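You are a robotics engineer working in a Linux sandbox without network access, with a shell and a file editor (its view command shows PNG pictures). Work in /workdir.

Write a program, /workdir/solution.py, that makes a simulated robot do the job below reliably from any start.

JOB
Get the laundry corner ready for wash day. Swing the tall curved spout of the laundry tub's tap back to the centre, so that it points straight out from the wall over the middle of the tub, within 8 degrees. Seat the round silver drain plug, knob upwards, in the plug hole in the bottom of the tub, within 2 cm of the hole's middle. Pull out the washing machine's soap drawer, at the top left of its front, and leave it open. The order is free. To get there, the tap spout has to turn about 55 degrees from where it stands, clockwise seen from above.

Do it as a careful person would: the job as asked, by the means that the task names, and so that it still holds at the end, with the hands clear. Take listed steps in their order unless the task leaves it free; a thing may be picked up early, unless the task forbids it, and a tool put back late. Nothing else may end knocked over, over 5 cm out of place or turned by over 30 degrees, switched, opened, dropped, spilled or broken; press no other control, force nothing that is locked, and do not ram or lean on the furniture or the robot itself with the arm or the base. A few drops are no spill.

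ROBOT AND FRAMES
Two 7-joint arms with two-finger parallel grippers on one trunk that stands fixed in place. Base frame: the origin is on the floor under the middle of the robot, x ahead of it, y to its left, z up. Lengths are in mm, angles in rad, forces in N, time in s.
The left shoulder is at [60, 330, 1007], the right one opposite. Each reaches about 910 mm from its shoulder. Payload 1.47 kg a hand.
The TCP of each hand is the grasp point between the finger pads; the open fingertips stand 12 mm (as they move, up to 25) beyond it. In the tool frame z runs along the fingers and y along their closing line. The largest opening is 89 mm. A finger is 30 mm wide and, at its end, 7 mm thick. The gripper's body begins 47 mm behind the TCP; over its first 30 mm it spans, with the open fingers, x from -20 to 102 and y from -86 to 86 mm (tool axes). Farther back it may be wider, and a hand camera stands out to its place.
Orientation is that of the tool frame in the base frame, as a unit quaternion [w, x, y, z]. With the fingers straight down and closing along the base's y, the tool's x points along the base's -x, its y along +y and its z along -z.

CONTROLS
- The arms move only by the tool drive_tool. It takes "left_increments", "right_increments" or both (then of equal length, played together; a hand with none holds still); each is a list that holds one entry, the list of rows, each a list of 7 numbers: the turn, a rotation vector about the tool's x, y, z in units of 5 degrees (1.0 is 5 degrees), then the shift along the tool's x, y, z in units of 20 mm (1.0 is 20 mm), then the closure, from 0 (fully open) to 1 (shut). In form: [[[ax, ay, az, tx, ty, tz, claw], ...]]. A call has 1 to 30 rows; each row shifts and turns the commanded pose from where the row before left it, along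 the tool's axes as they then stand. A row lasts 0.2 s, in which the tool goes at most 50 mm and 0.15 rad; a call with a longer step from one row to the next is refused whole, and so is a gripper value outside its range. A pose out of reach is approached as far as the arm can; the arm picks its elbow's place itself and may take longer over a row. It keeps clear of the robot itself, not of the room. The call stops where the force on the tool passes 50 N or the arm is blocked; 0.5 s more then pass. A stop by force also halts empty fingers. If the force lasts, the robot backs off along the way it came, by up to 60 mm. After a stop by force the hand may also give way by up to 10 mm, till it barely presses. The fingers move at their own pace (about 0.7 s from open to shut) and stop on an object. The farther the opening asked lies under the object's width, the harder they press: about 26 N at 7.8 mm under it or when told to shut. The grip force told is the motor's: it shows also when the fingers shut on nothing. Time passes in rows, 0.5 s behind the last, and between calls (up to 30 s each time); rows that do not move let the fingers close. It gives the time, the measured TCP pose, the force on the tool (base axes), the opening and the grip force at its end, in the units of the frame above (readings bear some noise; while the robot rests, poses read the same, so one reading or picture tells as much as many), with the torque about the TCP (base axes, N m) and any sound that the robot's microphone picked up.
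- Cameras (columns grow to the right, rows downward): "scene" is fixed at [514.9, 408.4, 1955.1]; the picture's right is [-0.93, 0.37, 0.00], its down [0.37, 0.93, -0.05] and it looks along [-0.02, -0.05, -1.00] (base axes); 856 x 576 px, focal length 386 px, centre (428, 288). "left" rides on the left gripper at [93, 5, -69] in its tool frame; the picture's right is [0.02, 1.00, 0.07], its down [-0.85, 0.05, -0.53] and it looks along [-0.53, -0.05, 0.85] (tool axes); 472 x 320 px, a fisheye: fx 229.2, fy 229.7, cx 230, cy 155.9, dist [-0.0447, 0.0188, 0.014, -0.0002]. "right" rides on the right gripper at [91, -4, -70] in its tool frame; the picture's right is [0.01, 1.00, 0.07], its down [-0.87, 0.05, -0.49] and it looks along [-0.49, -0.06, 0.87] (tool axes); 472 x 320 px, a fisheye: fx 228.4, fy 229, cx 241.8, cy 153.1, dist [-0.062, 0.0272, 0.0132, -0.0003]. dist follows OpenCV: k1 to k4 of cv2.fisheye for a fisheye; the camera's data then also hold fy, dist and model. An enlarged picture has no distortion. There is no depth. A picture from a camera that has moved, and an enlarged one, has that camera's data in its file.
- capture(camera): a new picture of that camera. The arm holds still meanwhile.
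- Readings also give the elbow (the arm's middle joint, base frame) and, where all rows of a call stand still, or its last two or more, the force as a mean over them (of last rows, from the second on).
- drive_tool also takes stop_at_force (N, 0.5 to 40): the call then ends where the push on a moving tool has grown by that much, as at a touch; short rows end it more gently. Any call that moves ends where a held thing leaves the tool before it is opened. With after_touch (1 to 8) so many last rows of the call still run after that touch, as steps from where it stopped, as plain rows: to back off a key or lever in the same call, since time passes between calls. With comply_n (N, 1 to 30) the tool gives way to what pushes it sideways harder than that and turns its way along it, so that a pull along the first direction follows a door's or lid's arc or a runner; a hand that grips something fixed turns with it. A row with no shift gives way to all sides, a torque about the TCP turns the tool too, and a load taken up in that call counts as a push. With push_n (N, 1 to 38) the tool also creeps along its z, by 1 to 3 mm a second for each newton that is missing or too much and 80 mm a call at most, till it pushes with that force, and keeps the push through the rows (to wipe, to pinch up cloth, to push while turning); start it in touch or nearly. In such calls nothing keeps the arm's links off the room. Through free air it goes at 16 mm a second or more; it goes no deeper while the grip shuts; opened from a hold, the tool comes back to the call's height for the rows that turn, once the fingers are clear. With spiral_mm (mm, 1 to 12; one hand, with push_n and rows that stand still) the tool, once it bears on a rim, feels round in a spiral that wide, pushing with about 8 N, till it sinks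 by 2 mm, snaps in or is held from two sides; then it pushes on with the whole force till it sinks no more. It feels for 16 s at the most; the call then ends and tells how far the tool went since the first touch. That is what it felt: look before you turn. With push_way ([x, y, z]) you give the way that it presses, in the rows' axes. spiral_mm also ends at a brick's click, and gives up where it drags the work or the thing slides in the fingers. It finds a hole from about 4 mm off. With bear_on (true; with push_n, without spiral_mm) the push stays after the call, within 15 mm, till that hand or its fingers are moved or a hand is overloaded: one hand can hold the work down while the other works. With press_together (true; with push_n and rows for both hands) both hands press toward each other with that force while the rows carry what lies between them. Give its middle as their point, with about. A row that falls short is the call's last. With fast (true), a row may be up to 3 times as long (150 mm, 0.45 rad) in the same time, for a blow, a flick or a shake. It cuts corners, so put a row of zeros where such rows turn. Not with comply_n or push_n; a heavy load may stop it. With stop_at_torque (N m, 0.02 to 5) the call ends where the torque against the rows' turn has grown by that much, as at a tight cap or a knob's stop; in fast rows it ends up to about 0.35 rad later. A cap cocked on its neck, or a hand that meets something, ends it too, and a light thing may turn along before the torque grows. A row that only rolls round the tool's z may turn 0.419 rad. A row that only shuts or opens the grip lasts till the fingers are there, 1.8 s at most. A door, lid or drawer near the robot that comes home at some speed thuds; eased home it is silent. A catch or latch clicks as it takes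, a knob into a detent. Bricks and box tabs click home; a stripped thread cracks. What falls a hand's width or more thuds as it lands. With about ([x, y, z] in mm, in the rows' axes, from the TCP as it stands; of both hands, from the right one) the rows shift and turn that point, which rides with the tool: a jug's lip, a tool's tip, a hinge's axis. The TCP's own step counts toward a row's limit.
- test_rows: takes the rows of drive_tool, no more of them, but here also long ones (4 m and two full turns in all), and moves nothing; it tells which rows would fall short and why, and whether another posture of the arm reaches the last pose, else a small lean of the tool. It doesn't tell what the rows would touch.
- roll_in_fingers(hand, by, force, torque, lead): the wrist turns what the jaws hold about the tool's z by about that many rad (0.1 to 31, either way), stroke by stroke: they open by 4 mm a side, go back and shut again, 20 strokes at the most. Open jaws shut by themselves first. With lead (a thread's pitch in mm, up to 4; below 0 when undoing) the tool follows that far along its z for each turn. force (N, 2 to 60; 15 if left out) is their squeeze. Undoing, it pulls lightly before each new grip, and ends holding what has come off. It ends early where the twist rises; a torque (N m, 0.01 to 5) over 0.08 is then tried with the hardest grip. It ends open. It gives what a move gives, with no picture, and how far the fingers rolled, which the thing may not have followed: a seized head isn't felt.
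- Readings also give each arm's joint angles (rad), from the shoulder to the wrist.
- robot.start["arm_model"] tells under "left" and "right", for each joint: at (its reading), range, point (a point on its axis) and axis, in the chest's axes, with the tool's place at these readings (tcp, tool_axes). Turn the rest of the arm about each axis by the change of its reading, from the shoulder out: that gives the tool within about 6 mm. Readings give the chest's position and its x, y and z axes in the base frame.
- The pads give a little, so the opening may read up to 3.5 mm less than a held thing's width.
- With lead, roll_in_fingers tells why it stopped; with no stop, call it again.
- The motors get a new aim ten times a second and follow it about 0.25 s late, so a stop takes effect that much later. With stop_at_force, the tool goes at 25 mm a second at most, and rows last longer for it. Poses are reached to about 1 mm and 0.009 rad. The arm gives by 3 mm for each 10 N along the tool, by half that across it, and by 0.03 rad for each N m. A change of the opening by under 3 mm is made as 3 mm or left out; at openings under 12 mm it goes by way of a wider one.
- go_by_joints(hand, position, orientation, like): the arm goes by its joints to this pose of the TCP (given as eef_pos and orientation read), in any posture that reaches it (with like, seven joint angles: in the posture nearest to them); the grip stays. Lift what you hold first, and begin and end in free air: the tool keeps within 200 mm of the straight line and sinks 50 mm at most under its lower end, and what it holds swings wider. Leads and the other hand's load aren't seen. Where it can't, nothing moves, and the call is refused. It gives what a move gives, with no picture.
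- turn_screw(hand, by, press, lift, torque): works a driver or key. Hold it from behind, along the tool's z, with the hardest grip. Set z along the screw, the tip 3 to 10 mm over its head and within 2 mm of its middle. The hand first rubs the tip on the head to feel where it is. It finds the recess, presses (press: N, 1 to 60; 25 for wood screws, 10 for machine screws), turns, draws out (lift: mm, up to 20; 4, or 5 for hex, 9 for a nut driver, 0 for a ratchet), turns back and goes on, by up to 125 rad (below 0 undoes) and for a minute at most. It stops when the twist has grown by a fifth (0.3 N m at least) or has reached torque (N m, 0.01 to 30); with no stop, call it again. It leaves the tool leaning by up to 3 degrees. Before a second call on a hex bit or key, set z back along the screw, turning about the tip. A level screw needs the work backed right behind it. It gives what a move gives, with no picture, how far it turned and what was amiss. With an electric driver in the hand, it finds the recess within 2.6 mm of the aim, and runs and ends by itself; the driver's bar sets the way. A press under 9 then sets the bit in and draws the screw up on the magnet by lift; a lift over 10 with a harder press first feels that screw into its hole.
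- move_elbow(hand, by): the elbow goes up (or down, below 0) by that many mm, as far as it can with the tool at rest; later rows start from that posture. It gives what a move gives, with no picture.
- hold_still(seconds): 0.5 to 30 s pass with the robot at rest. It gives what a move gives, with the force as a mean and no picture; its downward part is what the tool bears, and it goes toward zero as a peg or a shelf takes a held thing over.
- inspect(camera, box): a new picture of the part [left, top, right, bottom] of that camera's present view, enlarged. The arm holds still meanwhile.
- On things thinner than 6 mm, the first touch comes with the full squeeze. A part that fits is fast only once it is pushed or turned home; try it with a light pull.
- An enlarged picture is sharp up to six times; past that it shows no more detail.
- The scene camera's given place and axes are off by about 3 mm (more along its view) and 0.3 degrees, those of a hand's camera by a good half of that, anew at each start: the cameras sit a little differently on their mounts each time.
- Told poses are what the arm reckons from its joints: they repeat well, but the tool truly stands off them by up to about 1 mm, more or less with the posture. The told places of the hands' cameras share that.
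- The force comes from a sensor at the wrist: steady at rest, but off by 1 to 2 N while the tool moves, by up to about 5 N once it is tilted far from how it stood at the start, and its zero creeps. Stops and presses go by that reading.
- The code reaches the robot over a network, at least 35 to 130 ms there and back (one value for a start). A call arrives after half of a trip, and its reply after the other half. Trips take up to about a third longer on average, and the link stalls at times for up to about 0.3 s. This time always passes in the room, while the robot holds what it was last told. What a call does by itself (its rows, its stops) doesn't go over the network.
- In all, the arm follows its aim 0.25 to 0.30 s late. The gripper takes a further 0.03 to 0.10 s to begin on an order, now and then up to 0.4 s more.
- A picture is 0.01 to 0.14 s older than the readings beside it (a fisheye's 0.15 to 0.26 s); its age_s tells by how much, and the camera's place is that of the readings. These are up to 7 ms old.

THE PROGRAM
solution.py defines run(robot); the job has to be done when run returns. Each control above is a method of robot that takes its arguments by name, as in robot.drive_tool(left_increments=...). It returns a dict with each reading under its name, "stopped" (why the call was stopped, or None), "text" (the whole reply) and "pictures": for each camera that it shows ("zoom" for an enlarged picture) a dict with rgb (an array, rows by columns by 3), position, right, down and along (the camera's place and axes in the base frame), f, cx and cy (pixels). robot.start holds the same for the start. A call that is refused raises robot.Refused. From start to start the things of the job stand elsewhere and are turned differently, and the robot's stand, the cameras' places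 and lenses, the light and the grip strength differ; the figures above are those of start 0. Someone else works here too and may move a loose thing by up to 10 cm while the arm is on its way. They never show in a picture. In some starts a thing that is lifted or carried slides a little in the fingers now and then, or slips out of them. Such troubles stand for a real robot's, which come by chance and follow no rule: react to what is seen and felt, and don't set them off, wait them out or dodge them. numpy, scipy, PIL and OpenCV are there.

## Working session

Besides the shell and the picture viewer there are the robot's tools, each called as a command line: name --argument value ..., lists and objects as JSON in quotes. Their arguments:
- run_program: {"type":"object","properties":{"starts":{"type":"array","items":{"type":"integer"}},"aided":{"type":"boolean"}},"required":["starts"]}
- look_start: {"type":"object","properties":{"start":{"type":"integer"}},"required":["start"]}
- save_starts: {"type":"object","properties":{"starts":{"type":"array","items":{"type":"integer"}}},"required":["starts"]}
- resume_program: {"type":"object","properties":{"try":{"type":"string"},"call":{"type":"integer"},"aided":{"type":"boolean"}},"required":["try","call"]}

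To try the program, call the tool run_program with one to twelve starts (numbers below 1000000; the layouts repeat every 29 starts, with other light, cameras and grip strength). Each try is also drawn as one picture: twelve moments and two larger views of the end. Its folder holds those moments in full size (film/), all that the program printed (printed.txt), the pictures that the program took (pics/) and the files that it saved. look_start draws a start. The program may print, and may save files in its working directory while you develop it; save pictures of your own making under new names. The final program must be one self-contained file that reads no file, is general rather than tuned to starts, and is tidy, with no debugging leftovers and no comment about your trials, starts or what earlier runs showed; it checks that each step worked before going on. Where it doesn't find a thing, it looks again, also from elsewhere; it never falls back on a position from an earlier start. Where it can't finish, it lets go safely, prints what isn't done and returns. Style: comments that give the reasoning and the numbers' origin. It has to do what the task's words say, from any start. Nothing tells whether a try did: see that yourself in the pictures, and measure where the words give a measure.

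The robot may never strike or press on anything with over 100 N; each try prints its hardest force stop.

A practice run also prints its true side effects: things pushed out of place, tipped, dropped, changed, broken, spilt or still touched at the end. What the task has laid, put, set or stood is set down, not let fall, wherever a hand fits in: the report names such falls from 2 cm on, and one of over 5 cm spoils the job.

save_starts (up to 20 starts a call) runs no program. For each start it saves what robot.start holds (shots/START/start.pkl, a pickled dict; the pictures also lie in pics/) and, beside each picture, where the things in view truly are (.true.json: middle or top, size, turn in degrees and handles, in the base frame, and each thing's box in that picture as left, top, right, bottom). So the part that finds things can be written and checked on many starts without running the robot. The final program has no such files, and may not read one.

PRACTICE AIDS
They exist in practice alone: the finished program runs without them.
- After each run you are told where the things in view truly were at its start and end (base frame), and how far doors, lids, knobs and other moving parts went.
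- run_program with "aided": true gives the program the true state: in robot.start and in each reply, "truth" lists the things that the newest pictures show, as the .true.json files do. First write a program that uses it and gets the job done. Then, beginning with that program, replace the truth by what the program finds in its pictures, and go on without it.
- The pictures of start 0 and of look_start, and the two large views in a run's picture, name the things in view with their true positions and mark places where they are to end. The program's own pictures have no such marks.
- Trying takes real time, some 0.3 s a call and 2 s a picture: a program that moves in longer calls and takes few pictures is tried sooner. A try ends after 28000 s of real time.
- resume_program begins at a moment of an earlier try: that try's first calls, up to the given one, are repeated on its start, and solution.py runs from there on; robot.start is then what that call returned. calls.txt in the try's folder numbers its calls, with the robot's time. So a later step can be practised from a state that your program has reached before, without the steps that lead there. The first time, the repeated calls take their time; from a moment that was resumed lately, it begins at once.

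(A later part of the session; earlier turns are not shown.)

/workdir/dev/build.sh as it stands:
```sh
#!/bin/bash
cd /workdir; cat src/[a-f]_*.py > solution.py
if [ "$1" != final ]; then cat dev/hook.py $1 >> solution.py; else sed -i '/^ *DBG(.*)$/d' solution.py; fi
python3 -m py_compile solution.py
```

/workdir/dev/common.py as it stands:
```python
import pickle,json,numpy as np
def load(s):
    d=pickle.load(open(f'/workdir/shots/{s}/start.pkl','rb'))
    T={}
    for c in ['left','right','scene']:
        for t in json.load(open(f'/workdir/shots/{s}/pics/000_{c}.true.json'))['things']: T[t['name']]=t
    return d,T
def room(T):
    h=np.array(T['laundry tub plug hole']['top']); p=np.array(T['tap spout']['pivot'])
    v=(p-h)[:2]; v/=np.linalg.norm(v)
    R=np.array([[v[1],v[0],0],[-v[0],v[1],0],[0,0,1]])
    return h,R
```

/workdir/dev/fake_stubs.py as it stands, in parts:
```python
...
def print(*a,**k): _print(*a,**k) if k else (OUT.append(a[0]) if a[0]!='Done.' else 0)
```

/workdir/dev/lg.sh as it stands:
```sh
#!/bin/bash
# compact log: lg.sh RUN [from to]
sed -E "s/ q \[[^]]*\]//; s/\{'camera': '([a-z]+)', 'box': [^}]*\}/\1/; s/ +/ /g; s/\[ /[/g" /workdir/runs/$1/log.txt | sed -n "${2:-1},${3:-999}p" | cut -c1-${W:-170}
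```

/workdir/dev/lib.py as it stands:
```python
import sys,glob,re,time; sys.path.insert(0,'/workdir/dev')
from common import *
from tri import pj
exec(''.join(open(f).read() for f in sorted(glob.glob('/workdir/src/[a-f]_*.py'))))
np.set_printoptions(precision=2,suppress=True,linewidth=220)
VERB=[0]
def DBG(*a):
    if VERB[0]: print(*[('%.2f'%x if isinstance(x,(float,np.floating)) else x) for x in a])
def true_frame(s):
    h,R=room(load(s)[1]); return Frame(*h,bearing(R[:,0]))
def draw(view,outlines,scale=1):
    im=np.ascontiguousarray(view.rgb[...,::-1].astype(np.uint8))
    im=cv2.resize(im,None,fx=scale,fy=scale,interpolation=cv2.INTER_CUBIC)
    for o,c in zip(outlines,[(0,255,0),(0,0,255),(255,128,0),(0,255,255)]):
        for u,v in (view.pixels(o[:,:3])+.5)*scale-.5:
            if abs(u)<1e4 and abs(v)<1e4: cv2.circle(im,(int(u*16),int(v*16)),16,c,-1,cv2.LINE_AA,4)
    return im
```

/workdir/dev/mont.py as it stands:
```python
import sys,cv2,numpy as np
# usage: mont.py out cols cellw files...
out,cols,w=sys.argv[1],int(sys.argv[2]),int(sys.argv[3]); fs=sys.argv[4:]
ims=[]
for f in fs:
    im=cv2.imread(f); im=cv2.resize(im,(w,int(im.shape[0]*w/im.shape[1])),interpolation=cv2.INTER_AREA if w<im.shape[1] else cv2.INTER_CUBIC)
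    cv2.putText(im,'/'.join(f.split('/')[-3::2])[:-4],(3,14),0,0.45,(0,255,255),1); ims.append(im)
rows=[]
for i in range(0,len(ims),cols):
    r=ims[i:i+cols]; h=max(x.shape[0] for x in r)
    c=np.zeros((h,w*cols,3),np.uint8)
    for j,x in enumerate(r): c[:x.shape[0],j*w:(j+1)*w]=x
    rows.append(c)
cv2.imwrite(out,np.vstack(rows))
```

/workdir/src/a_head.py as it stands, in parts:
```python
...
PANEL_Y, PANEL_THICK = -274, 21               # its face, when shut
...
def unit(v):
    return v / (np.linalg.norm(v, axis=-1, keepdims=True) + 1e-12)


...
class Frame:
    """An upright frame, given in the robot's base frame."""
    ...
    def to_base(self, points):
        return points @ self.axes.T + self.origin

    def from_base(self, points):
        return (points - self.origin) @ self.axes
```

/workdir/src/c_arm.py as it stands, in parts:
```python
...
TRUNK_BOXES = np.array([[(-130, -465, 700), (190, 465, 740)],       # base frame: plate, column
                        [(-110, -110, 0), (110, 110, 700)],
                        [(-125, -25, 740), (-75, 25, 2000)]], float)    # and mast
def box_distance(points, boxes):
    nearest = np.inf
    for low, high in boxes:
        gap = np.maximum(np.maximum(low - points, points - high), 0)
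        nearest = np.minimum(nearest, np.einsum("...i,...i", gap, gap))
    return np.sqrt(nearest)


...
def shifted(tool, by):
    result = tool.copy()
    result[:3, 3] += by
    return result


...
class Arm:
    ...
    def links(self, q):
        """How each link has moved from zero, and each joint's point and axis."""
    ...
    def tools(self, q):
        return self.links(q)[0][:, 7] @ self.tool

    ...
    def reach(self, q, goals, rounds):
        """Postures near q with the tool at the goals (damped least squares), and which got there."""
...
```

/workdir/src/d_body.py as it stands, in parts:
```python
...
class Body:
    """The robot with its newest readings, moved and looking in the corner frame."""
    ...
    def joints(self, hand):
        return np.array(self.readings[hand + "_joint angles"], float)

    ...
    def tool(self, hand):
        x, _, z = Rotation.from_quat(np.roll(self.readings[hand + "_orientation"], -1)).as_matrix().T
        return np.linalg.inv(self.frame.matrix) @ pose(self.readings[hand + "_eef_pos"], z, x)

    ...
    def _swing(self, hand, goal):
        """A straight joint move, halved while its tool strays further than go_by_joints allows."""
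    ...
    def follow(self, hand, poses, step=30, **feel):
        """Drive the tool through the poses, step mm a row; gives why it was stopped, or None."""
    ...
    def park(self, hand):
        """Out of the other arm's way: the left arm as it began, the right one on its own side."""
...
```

```bash
cd /workdir && grep -h LIKE runs/013*/log.txt | cut -c1-220; grep -hE "^(felt|set|carry|drawer|spout)" runs/013*/log.txt | tr '\n' ';'; echo; sed -i "s/ q \\\\\[/ q \\\\[/" dev/lg.sh; dev/lg.sh 013_start12 | sed -E "s/\(' spout', [-0-9.]+, None\), //; s/, None//" | cut -c1-130 | grep -v "plug? .* 0.[01][0-9] True"
```

```text
LIKE left [0.826, 0.469, -0.894, 1.292, -0.14, 1.501, 1.798] [0.653, 1.376, -1.541, 1.106, -0.15, 1.014, 1.499] [0.583, 1.119, -1.133, 1.08, -0.67, 1.121, 1.716]
LIKE left [0.185, 1.037, -1.377, 1.304, 0.14, 1.412, 0.401] [-0.055, 1.647, -1.882, 1.279, 0.31, 1.104, 1.263] [-0.017, 1.285, -1.473, 1.278, -0.302, 1.105, 1.58]
LIKE right [-1.318, -0.712, -0.19, 1.827, 0.042, 0.833, 0.408] [-0.801, -1.228, -0.063, 1.73, 0.008, 0.735, -0.056] [-1.96, -0.984, -0.37, 1.625, 1.414, 1.405, -0.728]
LIKE right [1.3, 0.183, -0.066, 1.965, 0.033, 0.531, -1.367] [1.466, 0.067, -0.189, 2.229, -0.357, 0.3, -2.108] [1.274, 0.066, 0.002, 2.229, -0.401, 0.304, -2.073]
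LIKE right [1.169, -0.702, -0.192, 1.997, -0.681, 1.456, -2.321] [1.132, -1.473, -0.418, 1.756, -0.993, 2.638, -2.547] [0.649, -1.196, -0.667, 1.838, -0.817, 2.229, -2.909]
carry left [0. 0. 0.] [22. 45. 17. 45.] -18.12;felt [-0.2 -0.4 -3.6];set [0.  0.4 0.8];spout style left 0.00 (-10, 0, 1) 34.46;drawer style right ledge 190 (15, 0, -1) 40.99;carry left [0. 0. 0.] [74.  0. 10. 45.] 28.36;felt [ 0.1 -0.4 -3.7];carry left [0. 0. 0.] [74.  0. 10. 45.] 28.57;felt [ 0.6  0.  -0.1];set [-0.4  1.7  0. ];spout style left 0.00 (30, 0, 1) 33.76;drawer style right ledge 87 (60, 0, 1) -7.49;drawer style right panel 190 (20, 0, 1) 11.20;carry left [0. 0. 0.] [54.  7. 29. 45.] 23.77;felt [ 0.1 -0.3 -6.9];set [-0.3  1.1 -1.7];carry left [0. 0. 0.] [224.   0.  -1.  45.] 31.45;felt [-1.   0.3 -6.1];set [-0.4  0.3 -2.3];spout style left 0.00 (20, 0, 1) 41.95;drawer style left ledge 190 (0, 0, -1) 46.33;carry left [0. 0. 0.] [224.   0.  -1.  45.] 31.45;felt [ 0.2  0.7 -4.9];set [ 0.1  0.5 -1.8];carry left [0. 0. 0.] [16. 22.  4. 45.] 31.19;felt [-0.   0.  -5.2];set [-0.5  0.6 -1.9];spout style left 0.00 (-40, 0, 1) 33.13;drawer style right ledge 87 (-75, 0, -1) -2.31;drawer style right panel 190 (0, 0, 1) 11.87;
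corner [108.6 942.1 556.8 -38.9] 0.69
 #1 inspect scene [('plug', [668.0, 278.0, 871.0], 0), ('drawer', 0.0)]
best 55.50 0.72 0.49
 #2 go_by r t 7.00 p [278.4 -377.2 1375.7] F [-0.9 0.2 -0.4] w 88.90 dq 0.03
 #3 go_by r t 9.20 p [107.8 -547.3 1290.1] F [0.1 -0.3 -0.6] w 88.90 dq 0.02
 #4 go_by r t 11.20 p [169.9 -630.6 1157. ] F [0. 0.5 0.1] w 88.90 dq 0.04
 #5 go_by l t 15.30 p [452.1 604.4 1120.5] F [0. -0.3 -0.2] w 88.90 dq 0.10
 #6 go_by l t 17.00 p [27.6 913.8 760.6] F [-0.2 0.3 -0.2] w 88.90 dq 0.01
 #7 inspect left [('plug', [668.0, 278.0, 871.0], 0), ('drawer', 0.0)]
drain [109.2 936.1 556.2] 0.98
 #8 go_by l t 20.10 p [456.9 597. 1120.6] F [0.1 -0.4 -0.1] w 88.90 dq 0.04
 #9 go_by l t 23.30 p [196.8 252.4 1323.2] F [-0.2 0.1 0.2] w 88.90 dq 0.01
 #10 inspect scene [('plug', [668.0, 278.0, 871.0], 0), ('drawer', 0.0)]
 plug? [840.4 -160.8 300. ] 0.87 0.68 True 0
 #11 go_by l t 30.10 p [662. 283.4 967.7] F [0.3 -0.1 0.6] w 88.90 dq 0.02
carry left [0. 0. 0.] [74. 0. 10. 45.] 28.36
 #12 inspect left [('plug', [668.0, 278.0, 871.0], 0), ('drawer', 0.0)]
 plug? [849.1 -157.5 299.3] 0.75 0.41 True 0
 plug? [848.9 -161.3 301.1] 0.79 0.88 True 0
 #13 drive l t 31.50 p [668. 276.7 915. ] F [0.2 -0.3 -0.2] w 62.00 
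 #14 inspect left [('plug', [668.0, 278.0, 871.0], 0), ('drawer', 0.0)]
 plug? [847.5 -161.7 299.9] 0.90 0.67 True 0
 #15 drive l t 32.90 p [667. 277.2 913.8] F [0. -0.2 0. ] w 44.90 
 #16 drive l t 36.10 p [666.7 277.4 888.4] F [0. -0.3 0.6] w 44.90 !! stopped in row 13 (left hand): the force on the tool changed
felt [0.1 -0.4 -3.7]
 #17 drive l t 36.90 p [666.5 277.5 892.8] F [-0.2 -0.4 -0.1] w 44.90 
 #18 drive l t 38.50 p [666.5 277.5 892.9] F [-0.1 0. 0. ] w 20.30 
 #19 drive l t 39.60 p [666.9 277.5 937.4] F [0.2 -0.3 0. ] w 0.00 !! stopped in row 3 (left hand): the held thing left the tool; 
 #20 drive l t 40.40 p [666.9 277.6 937.3] F [-0.1 -0.1 0. ] w 0.00 
 #21 drive l t 42.00 p [666.9 277.6 937.3] F [0. -0.1 -0.1] w 44.50 
 #22 drive l t 44.50 p [666.5 277.6 987.2] F [0.1 -0.3 0.1] w 44.50 
 #23 drive l t 46.10 p [666.6 277.5 987.2] F [0.1 -0.3 0.2] w 88.90 
 #24 go_by l t 50.10 p [196.2 252.7 1323. ] F [0. 0. 0.2] w 88.90 dq 0.01
 #25 inspect scene [('plug', [668.0, 278.0, 871.0], 0), ('drawer', 0.0)]
 plug? [841.4 -160.7 300. ] 0.88 0.75 True 0
 #26 go_by l t 57.00 p [663.2 282.1 966.6] F [-0.3 -0.4 -0.4] w 88.90 dq 0.02
carry left [0. 0. 0.] [74. 0. 10. 45.] 28.57
 #27 inspect left [('plug', [668.0, 278.0, 871.0], 0), ('drawer', 0.0)]
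 plug? [849.4 -162.7 298.8] 0.84 0.85 True 0
 plug? [849.6 -159. 296.7] 0.77 0.42 True 0
 #28 drive l t 58.30 p [667.8 275.4 913.7] F [-0.1 -0.3 0.1] w 62.00 
 #29 inspect left [('plug', [668.0, 278.0, 871.0], 0), ('drawer', 0.0)]
 plug? [846.9 -161.7 296.7] 0.57 0.44 True 0
 #30 drive l t 59.80 p [666.7 278.3 910.7] F [0.2 -0.3 -0.3] w 44.90 
 #31 drive l t 62.70 p [666.9 277.9 888.8] F [-0.2 -0.4 -0.1] w 44.90 !! stopped in row 12 (left hand): the force on the tool chan
felt [0.6 0. -0.1]
 #32 drive l t 63.50 p [666.6 277.9 892.1] F [-0.1 -0.4 0. ] w 44.90 
 #33 drive l t 65.20 p [666.7 277.7 892.3] F [0. -0.5 0. ] w 19.90 
 #34 drive l t 66.40 p [666.3 277.6 933.6] F [-0.2 -0.5 -0.8] w 19.90 
 #35 drive l t 72.80 p [110.8 936.4 621.9] F [0.1 -0.3 -0.5] w 19.90 
 #36 drive l t 74.30 p [110.3 936.2 606.9] F [0.2 -0.1 -0.5] w 19.90 
 #37 drive l t 76.60 p [109.9 937.7 592.2] F [0.1 0. -0.3] w 19.90 !! stopped in row 9 (left hand): the force on the tool changed 
set [-0.4 1.7 0. ]
 #38 drive l t 78.00 p [109.3 936.8 592.3] F [0.2 -0.3 0.1] w 49.50 
 #39 drive l t 79.40 p [109.5 936.5 666.9] F [-0.3 -0.7 -0.4] w 49.50 
 #40 drive l t 80.90 p [109.5 936.6 667.1] F [-0.1 -0.5 -0.1] w 88.50 
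 #41 inspect left [('plug', [111.0, 938.0, 571.0], 0), ('drawer', 0.0)]
 #42 go_by l t 83.20 p [205.1 833.6 1053.1] F [0. -0.5 0.1] w 88.50 dq 0.05
 #43 go_by l t 85.40 p [414. 423.7 1229.2] F [-0.3 -0.1 0. ] w 88.50 dq 0.01
 #44 go_by l t 87.30 p [196.1 252.8 1323.4] F [-0.2 -0.6 -0.2] w 88.50 dq 0.00
 #45 inspect scene [('plug', [111.0, 938.0, 571.0], 0), ('drawer', 0.0)]
 #46 inspect scene [('plug', [111.0, 938.0, 571.0], 0), ('drawer', 0.0)]
 plug? [-3.3 -0. 0. ] 0.82 0.55 True 0.12
 #47 inspect scene [('plug', [111.0, 938.0, 571.0], 0), ('drawer', 0.0)]
best 55.50 0.69 0.48
spout style left 0.00 (30, 0, 1) 33.76
 #48 go_by l t 91.70 p [531. 515.5 1057.1] F [-0.4 -0.1 0. ] w 88.50 dq 0.06
 #49 go_by l t 93.40 p [447.4 783.7 1027.6] F [-0.1 -0.2 -0.2] w 88.50 dq 0.05
 #50 go_by l t 95.50 p [383.5 918.9 1104. ] F [-0.2 -0.1 -0.4] w 88.50 dq 0.61
LIKE left [0.185, 1.037, -1.377, 1.304, 0.14, 1.412, 0.401] [-0.055, 1.647, -1.882, 1.279, 0.31, 1.104, 1.263] [-0.017, 1.285, -1.
 #51 drive l t 100.90 p [340. 959.9 1104.2] F [-0.3 -0.5 -0.1] w 88.50 
 #52 drive l t 102.70 p [340. 959.9 1103.8] F [0.2 0.1 -0.1] w 22.20 
 #53 drive l t 108.00 p [163.4 992.5 1103.8] F [4. 2.7 0. ] w 22.20 
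 #54 drive l t 109.80 p [163.6 992.5 1103.8] F [0. -0.5 -0.1] w 49.10 
 #55 drive l t 111.20 p [150. 932.5 1104.2] F [-0.2 -0.1 -0.1] w 49.10 
 #56 drive l t 112.80 p [150.3 932.6 1104.4] F [0. -0.7 -0.2] w 88.90 
 #57 go_by l t 119.00 p [324.9 843.8 1325.8] F [0.3 -0.8 -0.2] w 88.90 dq 0.01
 #58 go_by l t 121.60 p [620.9 480.5 1276.9] F [0. -0.4 -0.3] w 88.90 dq 0.01
 #59 go_by l t 124.20 p [195.9 253.5 1323.6] F [-0.2 -0.8 -0.2] w 88.90 dq 0.01
 #60 inspect scene [('plug', [111.0, 938.0, 571.0], 0), ('drawer', 0.0)]
best 0.00 0.64 0.45
 #61 go_by r t 129.30 p [-231.4 -772.1 1138. ] F [0. -1.3 -1.9] w 88.90 dq 0.07
 #62 go_by r t 130.70 p [50.5 -716.6 1456.5] F [-0.8 -1.3 -4.3] w 88.90 dq 0.02
 #63 go_by r t 133.20 p [65.5 -389.4 1644.5] F [-2.1 0.4 -5.1] w 88.90 dq 1.41
LIKE right [-1.318, -0.712, -0.19, 1.827, 0.042, 0.833, 0.408] [-0.801, -1.228, -0.063, 1.73, 0.008, 0.735, -0.056] [-1.96, -0.984
 #64 go_by r t 135.30 p [337.1 -549.6 1514. ] F [-2.6 1.4 -1.9] w 88.90 dq 0.05
 #65 go_by r t 137.90 p [518. -74.1 1419.7] F [-2.1 2.6 0.5] w 88.90 dq 0.01
 #66 go_by r t 140.60 p [335.4 285. 902.7] F [0.2 1.2 1.4] w 88.90 dq 0.03
 #67 inspect right [('plug', [111.0, 938.0, 571.0], 0), ('drawer', 0.0)]
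best -2 0.52 0.29
 #68 go_by r t 145.00 p [607.8 -60.1 1499.8] F [-1.7 3.2 -0.3] w 88.90 dq 0.10
 #69 go_by r t 147.20 p [74.5 -271. 1837.9] F [-1.8 2.1 -3.9] w 88.90 dq 0.06
 #70 go_by r t 148.70 p [158.7 -544.8 1702.1] F [-2.3 -0.2 -4.8] w 88.90 dq 0.02
 #71 go_by r t 150.90 p [-77.3 -680.7 1468.8] F [-0.2 -1.7 -3.5] w 88.90 dq 0.03
 #72 go_by r t 153.60 p [169.5 -630.6 1157.2] F [0.1 -0.1 0.1] w 88.90 dq 0.06
drawer style right ledge 87 (60, 0, 1) -7.49
 #73 go_by r t 158.00 p [222.6 -529.6 1291.6] F [-0.8 -0.3 -0.5] w 88.90 dq 0.03
 #74 go_by r t 159.60 p [328.5 -283.4 1391.7] F [-1.8 0.7 -0.5] w 88.90 dq 0.01
 #75 go_by r t 161.20 p [469. -50.1 1257. ] F [0.2 1.9 1.3] w 88.90 dq 0.02
 #76 go_by r t 163.90 p [409.7 169.3 842.8] F [2.4 0.7 -0.1] w 88.90 dq 0.03
 #77 go_by r t 165.70 p [383.4 297.1 761.7] F [2.2 2.6 0.1] w 88.90 dq 0.01
 #78 drive r t 167.30 p [383.4 297.1 761.8] F [2.1 2.5 0.3] w 51.90 
 #79 drive r t 171.90 p [365.1 344. 761.5] F [2.3 2.5 0.4] w 51.90 
 #80 drive r t 173.40 p [365.5 344.1 763.2] F [2.6 3.5 2.1] w 24.20 
 #81 drive r t 176.40 p [309.8 275.4 763. ] F [2.8 3.3 3.5] w 24.20 
 #82 drive r t 178.60 p [309.3 274.7 761.1] F [2.3 2.6 0.2] w 49.50 
 #83 drive r t 179.50 p [323.6 237.4 760.8] F [2.2 2.7 0.4] w 49.50 
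 #84 drive r t 181.10 p [323.8 237.6 760.9] F [1.9 2.6 0.3] w 88.90 
 #85 go_by r t 183.80 p [448.4 57.4 569.5] F [0.9 1.4 1.4] w 88.90 dq 0.03
 #86 go_by r t 185.30 p [474.8 101. 769.5] F [-0.5 1. 1.3] w 88.90 dq 0.01
 #87 go_by r t 187.30 p [298.7 239.3 909.3] F [0.3 1.8 1.6] w 88.90 dq 0.06
 #88 inspect right [('plug', [111.0, 938.0, 571.0], 0), ('drawer', 88.2)]
best 86 0.35 0.27
 #89 go_by r t 189.50 p [294.5 234. 942.8] F [0.4 1.3 1.4] w 88.90 dq 0.00
 #90 inspect right [('plug', [111.0, 938.0, 571.0], 0), ('drawer', 88.2)]
best 87 0.47 0.33
drawer style right panel 190 (20, 0, 1) 11.20
 #91 go_by r t 191.80 p [412. 432. 1047.4] F [0.6 3.2 1.8] w 88.90 dq 0.03
 #92 go_by r t 193.80 p [269.4 356.5 892.7] F [0.6 0.2 0. ] w 88.90 dq 0.06
 #93 drive r t 195.30 p [269.4 356.5 892.4] F [1.1 0.3 0.4] w 48.80 
 #94 drive r t 200.70 p [269.7 356. 833.3] F [1. 0.2 0.4] w 48.80 
 #95 drive r t 202.30 p [269.9 356. 833.2] F [1.1 0.7 0.5] w 23.00 
 #96 drive r t 205.20 p [213.1 285.6 832.8] F [14. 32.2 -5.4] w 22.60 
 #97 drive r t 206.20 p [207. 278.6 833.1] F [15.3 37.1 -7.3] w 23.00 
 #98 drive r t 208.40 p [206.2 277.6 833.1] F [1. 0.3 0.4] w 49.50 
 #99 drive r t 209.80 p [205.6 275.8 892.6] F [0.9 0. 0.1] w 49.50 
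 #100 drive r t 211.40 p [205.5 276. 893.1] F [0.7 0.1 0.1] w 88.90 
 #101 go_by r t 216.50 p [260.9 249.1 975.7] F [0.2 1.4 1.3] w 88.90 dq 0.13
 #102 go_by r t 218.10 p [227. 218.2 955.3] F [-0.1 1.8 1.1] w 88.90 dq 0.19
LIKE right [1.3, 0.183, -0.066, 1.965, 0.033, 0.531, -1.367] [1.466, 0.067, -0.189, 2.229, -0.357, 0.3, -2.108] [1.274, 0.066, 0.0
 #103 inspect right [('plug', [111.0, 938.0, 571.0], 0), ('drawer', 189.9)]
best 190 0.55 0.33
 #104 go_by r t 220.40 p [377.8 -158.1 1260.6] F [-1.5 1.2 -0.1] w 88.90 dq 0.03
 #105 go_by r t 222.80 p [171.2 -630.1 1156.9] F [0. 0. 0.] w 88.90 dq 0.48
LIKE right [1.169, -0.702, -0.192, 1.997, -0.681, 1.456, -2.321] [1.132, -1.473, -0.418, 1.756, -0.993, 2.638, -2.547] [0.649, -1.
 #106 inspect scene [('plug', [111.0, 938.0, 571.0], 0), ('drawer', 189.9)]
 #107 inspect scene [('plug', [111.0, 938.0, 571.0], 0), ('drawer', 189.9)]
 plug? [-2.6 -1.3 0. ] 0.82 0.45 True 0.13
 #108 inspect scene [('plug', [111.0, 938.0, 571.0], 0), ('drawer', 189.9)]
best 0.00 0.64 0.44
```

View /workdir/runs/013_start12/film.png

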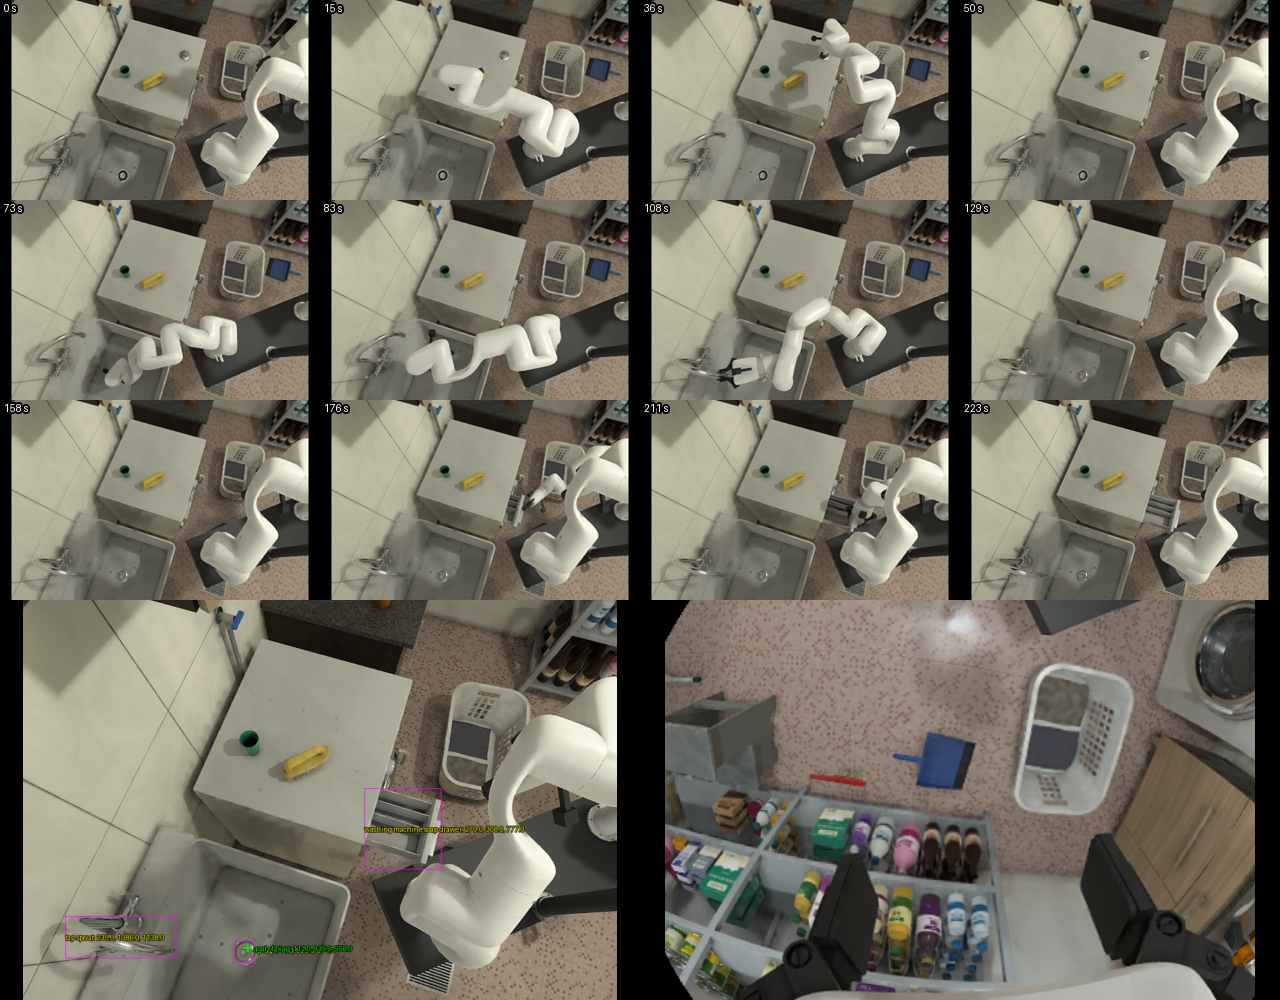

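```bash
cd /workdir/dev && cat > t5.py <<'EOF'
from lib import *
seen=set()
for n in range(120):
    d,T=load(n); k=tuple(np.round(np.array(T['laundry tub plug hole']['top'][:2])/10))+(n%29,)
    if k in seen: continue
    seen.add(k); F=true_frame(n)
    for o in range(0,260):
        P=F.to_base(np.array([(x,PANEL_Y-o,168) for x in range(416,625,8)],float))
        if box_distance(P,TRUNK_BOXES).min()<1: break
    print(n,F.from_base(np.zeros(3))[:2].round(),round(F.numbers[3]),o if o<259 else '',end=' | ')
EOF
python3 t5.py; cd ..; python3 dev/mont.py dev/m.png 3 660 shots/{12,3,4,8,9,119}/pics/000_scene.png shots/{12,3,4}/pics/000_right.png
cat > dev/exp3.py <<'EOF'
def _run(robot):
    import pickle
    b = Body.__new__(Body); b.robot=robot; b.readings=dict(robot.start); b.frame=Frame(112,935,558,-39); b.parked=set(); b.closure={'right':1.0}
    b.commanded={'right': b.frame.matrix@b.tool('right')}
    t0=b.tool('right')
    for k in range(1,21):
        b.follow('right',[shifted(t0,-5*k*Y)],5)
        print(round(88.2+(t0-b.tool('right'))[1,3],1), np.array(b.readings['right_wrist_force'])@b.frame.axes, b.readings['chest position'])
EOF
dev/build.sh dev/exp3.py
```

```text
0 [ 186. -806.] -46  | 1 [ 114. -803.] -50  | 2 [ 261. -759.] -89  | 3 [  83. -836.] -4  | 4 [ 197. -779.] -49  | 5 [ 212. -736.] -89  | 6 [ 156. -816.] -50  | 7 [ 189. -795.] -46  | 8 [ 112. -792.] -41  | 9 [ 169. -766.] -45  | 10 [ 173. -791.] -38  | 11 [ 137. -808.] -40  | 12 [ 502. -797.] -39 114 | 13 [ 187. -777.] -45  | 14 [ 174. -788.] -41  | 15 [ 191. -804.] -51  | 16 [ 228. -746.] -92  | 17 [ 269. -792.] -52  | 18 [ 190. -809.] -42  | 19 [ 185. -772.] -50  | 20 [ 172. -792.] -40  | 21 [ 138. -803.] -48  | 22 [ 157. -790.] -49  | 23 [ 251. -758.] -51  | 24 [ 186. -783.] -44  | 25 [ 239. -769.]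 -45  | 26 [ 110. -818.] -38  | 27 [ 163. -764.] -50  | 28 [ 224. -755.] -46  | 31 [ 208. -809.] -43  | 32 [ 233. -736.] -49  | 34 [ 162. -786.] -44  | 37 [ 212. -742.] -86  | 38 [ 114. -816.] -45  | 41 [ 303. -796.] -84  | 47 [ 240. -758.] -42  | 51 [ 207. -739.] -49  | 52 [ 105. -808.] -51  | 73 [  91. -805.] -51  | 74 [ 282. -794.] -47  | 76 [ 240. -758.] -87  | 83 [ 187. -820.] -45  | 104 [ 220. -742.] -52  | 112 [ 137. -770.] -45  | 
```

resume_program --try "013_start12" --call 95 --aided true

```text
start 12: the program ran to its end; ended at 220 s after 20 calls; force stops 0; side effects: washer drawer is still touched; picture: runs/014_start12/film.png
truly, at the start (base frame, mm): tap spout middle [305.0, 1072.0, 1138.0], turned to 55.0 degrees (shut 0.0, open 60.0); plug middle [668.0, 278.0, 871.0], turned -46.0 degrees; laundry tub plug hole top [112.0, 935.0, 558.0], turned -39.0 degrees; washing machine soap drawer middle [399.0, 456.0, 777.0], slid to 0.0 (shut 0.0, open 200.0)
truly, at the end (base frame, mm): tap spout middle [235.0, 1086.0, 1138.0], turned to 0.1 degrees (shut 0.0, open 60.0); plug middle [111.0, 938.0, 571.0], turned -28.0 degrees; laundry tub plug hole top [112.0, 935.0, 558.0], turned -39.0 degrees; washing machine soap drawer middle [286.0, 317.0, 777.0], slid to 178.4 (shut 0.0, open 200.0); washing machine program dial middle [481.0, 271.0, 784.0], turned to 0.0 degrees (shut 0.0, open 315.0); scrubbing brush middle [558.0, 535.0, 900.0], turned -80.0 degrees
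truly, parts that move: tap spout turns from 0 (shut) to 60 (open) degrees: 55 at the start, 0.1 to 55 on the way, 0.1 at the end; washing machine soap drawer slides from 0 (shut) to 200 (open) mm: 0 at the start, 0 to 178.4 on the way, 178.4 at the end; hot tap turns from 0 (shut) to 85 (open) degrees: 0 at the start, 0 to 0 on the way, 0 at the end; cold tap turns from 0 (shut) to 85 (open) degrees: 0 at the start, 0 to 0 on the way, 0 at the end; washing machine program dial turns from 0 (shut) to 315 (open) degrees: 0 at the start, 0 to 0 on the way, 0 at the end; washer water valve turns from 0 (shut) to 90 (open) degrees: 0 at the start, 0 to 0 on the way, 0 at the end; washing machine door turns from 0 (shut) to 130 (open) degrees: 0 at the start, 0 to 0 on the way, 0 at the end
92.7 [-0.2  1.9  0.7] [-0.1, -0.0, 1007.1]
98.2 [-0.8  0.7  1.1] [-0.1, -0.0, 1007.1]
103.5 [-1.4  1.4  1. ] [-0.1, -0.0, 1007.1]
108.1 [-1.6  2.1  1. ] [-0.1, 0.1, 1007.1]
112.7 [-0.7  1.8  0.7] [-0.1, -0.0, 1007.1]
118.4 [-1.5  1.9  0.3] [-0.1, 0.1, 1007.1]
122.6 [-1.4  2.   0.5] [-0.1, 0.1, 1007.1]
128.5 [-2.   2.   0.3] [-0.1, 0.1, 1007.1]
132.8 [-1.3  1.9  0.6] [-0.1, -0.0, 1007.1]
138.4 [-2.2  1.9  0.2] [-0.1, 0.1, 1007.1]
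142.6 [-1.4  2.   0.5] [-0.1, -0.0, 1007.1]
148.3 [-1.9  1.9  0.3] [-0.1, 0.1, 1007.1]
153.5 [-1.9  0.9  0.9] [-0.1, 0.1, 1007.1]
157.7 [-1.2  0.4  1.6] [-0.2, -0.0, 1007.1]
161.0 [-3.2  6.   0.2] [-0.2, 0.1, 1007.1]
162.9 [-6.2 15.3  0.3] [-0.2, 0.3, 1007.1]
164.6 [-8.8 24.4 -1.7] [-0.3, 0.4, 1007.1]
167.9 [-9.1 27.1 -3.2] [-0.0, 0.7, 1007.0]
172.3 [-9.1 27.4 -3.4] [-0.0, 0.7, 1007.0]
177.3 [-9.5 26.9 -2.8] [-0.0, 0.7, 1007.0]
```

View /workdir/dev/m.png

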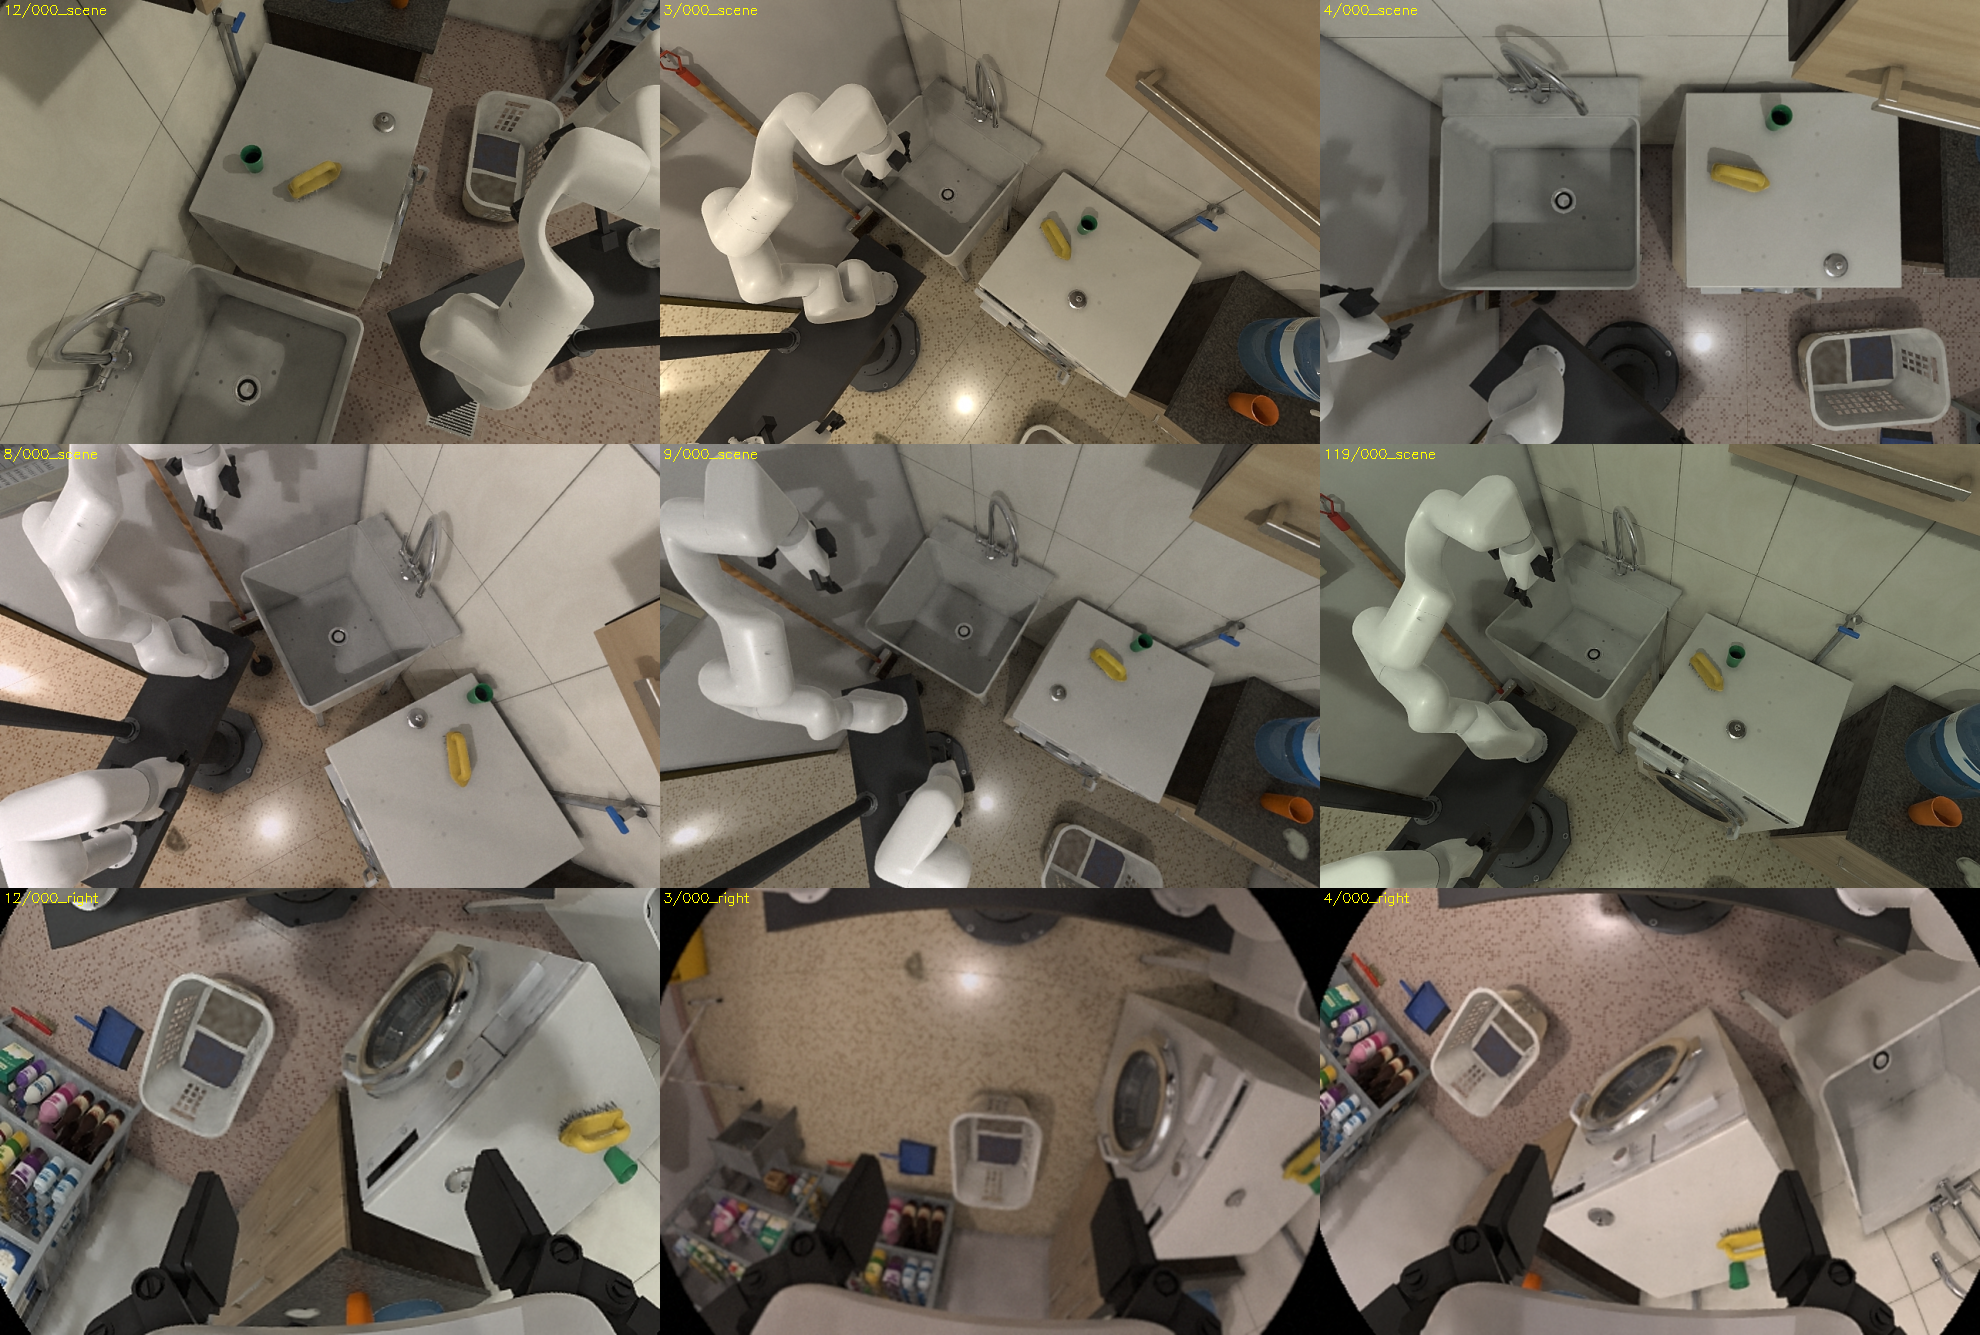

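```bash
cd /workdir && python3 dev/tri.py | grep plate; cat > dev/exp4.py <<'EOF'
def _run(robot):
    np.set_printoptions(precision=2)
    b = Body(robot); b.frame=Frame(546,600,557,-50); b.spout=55; b.park('right'); a=b.arms['left']
    def go(q,tag=''):
        q=np.array(q)
        try: b._swing('left',q)
        except robot.Refused as e: print('refused',e)
        print(tag,q,b.joints('left'),'%.2f'%abs(q-b.joints('left')).max(),b.readings['left_elbow'], a.links(q[None])[1][0,3].round())
    go([0.826, 0.469, -0.894, 1.292, -0.14, 1.501, 1.798])
    L=np.array([0.653, 1.376, -1.541, 1.106, -0.15, 1.014, 1.499]); go(L); go(L); go(L)
    T=a.tools(L[None]); q=b.joints('left'); d=unit(L-np.array([0.583, 1.119, -1.133, 1.08, -0.67, 1.121, 1.716]))
    for sg in [-1]*4+[1]*12:
        n=a.reach((q+sg*0.2*d)[None],T,20)[0][0]; d=unit(n-q)*sg; q=n; go(q,sg)
    print(b.readings['text'][:60])
EOF
dev/build.sh dev/exp4.py
```

```text
plate [184.9 457.5 740. ]
plate [-127.   465.4  740. ]
```

run_program --starts '[1]' --aided true

```text
start 1: the program ran to its end; ended at 24 s after 21 calls; force stops 0; side effects: none; picture: runs/015_start1/film.png
truly, at the start (base frame, mm): tap spout middle [762.0, 696.0, 1137.0], turned to 55.0 degrees (shut 0.0, open 60.0); plug middle [828.0, -80.0, 871.0], turned 37.0 degrees; laundry tub plug hole top [546.0, 600.0, 557.0], turned -50.0 degrees; washing machine soap drawer middle [703.0, 50.0, 777.0], slid to 37.4 (shut 0.0, open 200.0); service area breaker middle [-75.0, 521.0, 1436.0], turned to 28.0 degrees (shut -28.0, open 28.0); fuse box cover middle [-132.0, 448.0, 1414.0], turned to -0.0 degrees (shut 0.0, open 100.0)
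truly, at the end (base frame, mm): tap spout middle [762.0, 696.0, 1137.0], turned to 55.0 degrees (shut 0.0, open 60.0); plug middle [828.0, -80.0, 871.0], turned 37.0 degrees; laundry tub plug hole top [546.0, 600.0, 557.0], turned -50.0 degrees; washing machine soap drawer middle [703.0, 50.0, 777.0], slid to 37.4 (shut 0.0, open 200.0); cold tap middle [796.0, 724.0, 938.0], turned to 0.0 degrees (shut 0.0, open 85.0); detergent cup middle [1010.0, 400.0, 893.0], turned -24.0 degrees; hot tap middle [715.0, 822.0, 938.0], turned to 0.0 degrees (shut 0.0, open 85.0)
truly, parts that move: tap spout turns from 0 (shut) to 60 (open) degrees: 55 at the start, 55 to 55 on the way, 55 at the end; washing machine soap drawer slides from 0 (shut) to 200 (open) mm: 37.4 at the start, 37.4 to 37.4 on the way, 37.4 at the end; service area breaker turns from -28 (shut) to 28 (open) degrees: 28 at the start, 28 to 28 on the way, 28 at the end; fuse box cover turns from 0 (shut) to 100 (open) degrees: -0 at the start, -0 to -0 on the way, -0 at the end; cold tap turns from 0 (shut) to 85 (open) degrees: 0 at the start, 0 to 0 on the way, 0 at the end; hot tap turns from 0 (shut) to 85 (open) degrees: 0 at the start, 0 to 0 on the way, 0 at the end
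01  1.5 ] [ 0.65  1.36 -1.52  1.1  -0.17  1.02  1.5 ] 0.02 [320.0, 198.1, 1066.0] [ 320.  197. 1062.]
 [ 0.65  1.38 -1.54  1.11 -0.15  1.01  1.5 ] [ 0.65  1.36 -1.52  1.1  -0.18  1.02  1.5 ] 0.03 [320.0, 198.1, 1066.0] [ 320.  197. 1062.]
-1 [ 0.64  1.29 -1.42  1.1  -0.32  1.03  1.58] [ 0.64  1.28 -1.41  1.1  -0.33  1.04  1.57] 0.01 [318.0, 202.0, 1082.1] [ 318.  201. 1080.]
-1 [ 0.63  1.22 -1.31  1.09 -0.46  1.06  1.63] [ 0.62  1.22 -1.31  1.09 -0.45  1.07  1.62] 0.01 [317.0, 207.0, 1094.0] [ 317.  207. 1094.]
-1 [ 0.6   1.16 -1.2   1.08 -0.59  1.1   1.69] [ 0.6   1.17 -1.22  1.08 -0.57  1.09  1.67] 0.02 [316.0, 213.0, 1105.0] [ 315.  214. 1107.]
-1 [ 0.57  1.1  -1.08  1.07 -0.72  1.14  1.73] [ 0.56  1.1  -1.08  1.07 -0.72  1.14  1.73] 0.01 [315.1, 223.2, 1117.9] [ 314.  223. 1119.]
1 [ 0.6   1.16 -1.2   1.08 -0.59  1.1   1.69] [ 0.59  1.14 -1.18  1.07 -0.62  1.11  1.69] 0.03 [315.0, 216.9, 1110.1] [ 315.  214. 1107.]
1 [ 0.63  1.22 -1.31  1.09 -0.46  1.06  1.63] [ 0.62  1.21 -1.29  1.09 -0.48  1.07  1.64] 0.02 [316.2, 208.9, 1096.9] [ 317.  207. 1094.]
1 [ 0.64  1.29 -1.42  1.1  -0.32  1.03  1.57] [ 0.64  1.28 -1.41  1.09 -0.33  1.04  1.58] 0.02 [318.1, 201.9, 1082.0] [ 318.  201. 1080.]
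1 [ 0.65  1.36 -1.52  1.11 -0.18  1.02  1.51] [ 0.65  1.33 -1.48  1.1  -0.23  1.03  1.53] 0.05 [319.9, 198.9, 1071.0] [ 320.  197. 1065.]
1 [ 0.65  1.43 -1.62  1.11 -0.03  1.01  1.45] [ 0.65  1.42 -1.6   1.1  -0.06  1.01  1.46] 0.03 [322.0, 196.2, 1052.8] [ 322.  195. 1050.]
1 [ 0.65  1.51 -1.72  1.11  0.11  1.01  1.38] [ 0.65  1.48 -1.69  1.1   0.07  1.01  1.4 ] 0.04 [324.0, 196.0, 1039.0] [ 324.  196. 1034.]
1 [ 0.63  1.58 -1.82  1.1   0.25  1.02  1.31] [ 0.64  1.55 -1.79  1.1   0.21  1.02  1.33] 0.04 [326.0, 198.0, 1023.0] [ 327.  198. 1019.]
1 [ 0.61  1.64 -1.92  1.1   0.39  1.05  1.25] [ 0.62  1.61 -1.87  1.1   0.33  1.04  1.28] 0.06 [327.9, 201.0, 1011.1] [ 329.  203. 1004.]
1 [ 0.58  1.71 -2.03  1.09  0.53  1.08  1.2 ] [ 0.62  1.61 -1.87  1.1   0.33  1.04  1.28] 0.20 [327.9, 201.0, 1011.1] [332. 209. 990.]
1 [ 0.54  1.77 -2.14  1.08  0.66  1.12  1.15] [ 0.62  1.61 -1.87  1.1   0.33  1.04  1.28] 0.33 [327.9, 201.0, 1011.1] [334. 217. 977.]
1 [ 0.5   1.82 -2.25  1.07  0.79  1.17  1.1 ] [ 0.62  1.61 -1.87  1.1   0.33  1.04  1.28] 0.46 [327.9, 201.0, 1011.1] [336. 226. 966.]
1 [ 0.45  1.87 -2.38  1.06  0.92  1.22  1.07] [ 0.62  1.61 -1.87  1.1   0.33  1.04  1.28] 0.59 [327.9, 201.0, 1011.1] [338. 237. 957.]
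time: 24.4
left_eef_pos: [760.5, 516.4, 1103.2]
left_orienta
```

```bash
cd /workdir && head -4 runs/015_start1/printed.txt; grep -B4 -A1 LIKE runs/013_start1/log.txt | cut -c1-200; cat runs/01[23]_*/log.txt | grep -o "dq [0-9.]*" | sort | uniq -c | tr '\n' ' '
```

```text
 [ 0.83  0.47 -0.89  1.29 -0.14  1.5   1.8 ] [ 0.81  0.46 -0.87  1.29 -0.15  1.5   1.81] 0.03 [200.1, 240.9, 1254.0] [ 200.  239. 1254.]
 [ 0.65  1.38 -1.54  1.11 -0.15  1.01  1.5 ] [ 0.59  1.14 -1.16  1.07 -0.63  1.11  1.71] 0.48 [315.1, 218.0, 1112.2] [ 320.  197. 1062.]
 [ 0.65  1.38 -1.54  1.11 -0.15  1.01  1.5 ] [ 0.65  1.36 -1.52  1.1  -0.17  1.02  1.5 ] 0.02 [320.0, 198.1, 1066.0] [ 320.  197. 1062.]
 [ 0.65  1.38 -1.54  1.11 -0.15  1.01  1.5 ] [ 0.65  1.36 -1.52  1.1  -0.18  1.02  1.5 ] 0.03 [320.0, 198.1, 1066.0] [ 320.  197. 1062.]
best 54.50 0.73 0.49
spout style left 0.00 (-10, 0, 1) 34.46
  #27 go_by l t 56.00 p [ 629.5  335.7 1102.5] F [0.5 1.1 0.8] w 88.90 q [ 0.8  0.5 -0.9  1.3 -0.1  1.5  1.8] dq 0.03
  #28 go_by l t 57.70 p [ 759.7  517.4 1102.7] F [0.9 4.5 2.1] w 88.90 q [ 0.6  1.1 -1.1  1.1 -0.7  1.1  1.7] dq 0.52
LIKE left [0.826, 0.469, -0.894, 1.292, -0.14, 1.501, 1.798] [0.653, 1.376, -1.541, 1.106, -0.15, 1.014, 1.499] [0.583, 1.119, -1.133, 1.08, -0.67, 1.121, 1.716]
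  #29 drive l t 63.90 p [ 766.6  575.6 1103. ] F [0.7 4.5 2.4] w 88.90 q [ 0.5  1.1 -1.1  1.  -0.7  1.   1.7] 
     13 dq 0.00      66 dq 0.01      36 dq 0.02      30 dq 0.03      14 dq 0.04      16 dq 0.05      11 dq 0.06       6 dq 0.07       3 dq 0.08       5 dq 0.09       3 dq 0.10       1 dq 0.11       1 dq 0.13       1 dq 0.18       1 dq 0.19       1 dq 0.47       1 dq 0.48       1 dq 0.52       1 dq 0.61       1 dq 1.03       1 dq 1.41       1 dq 2.03 
```

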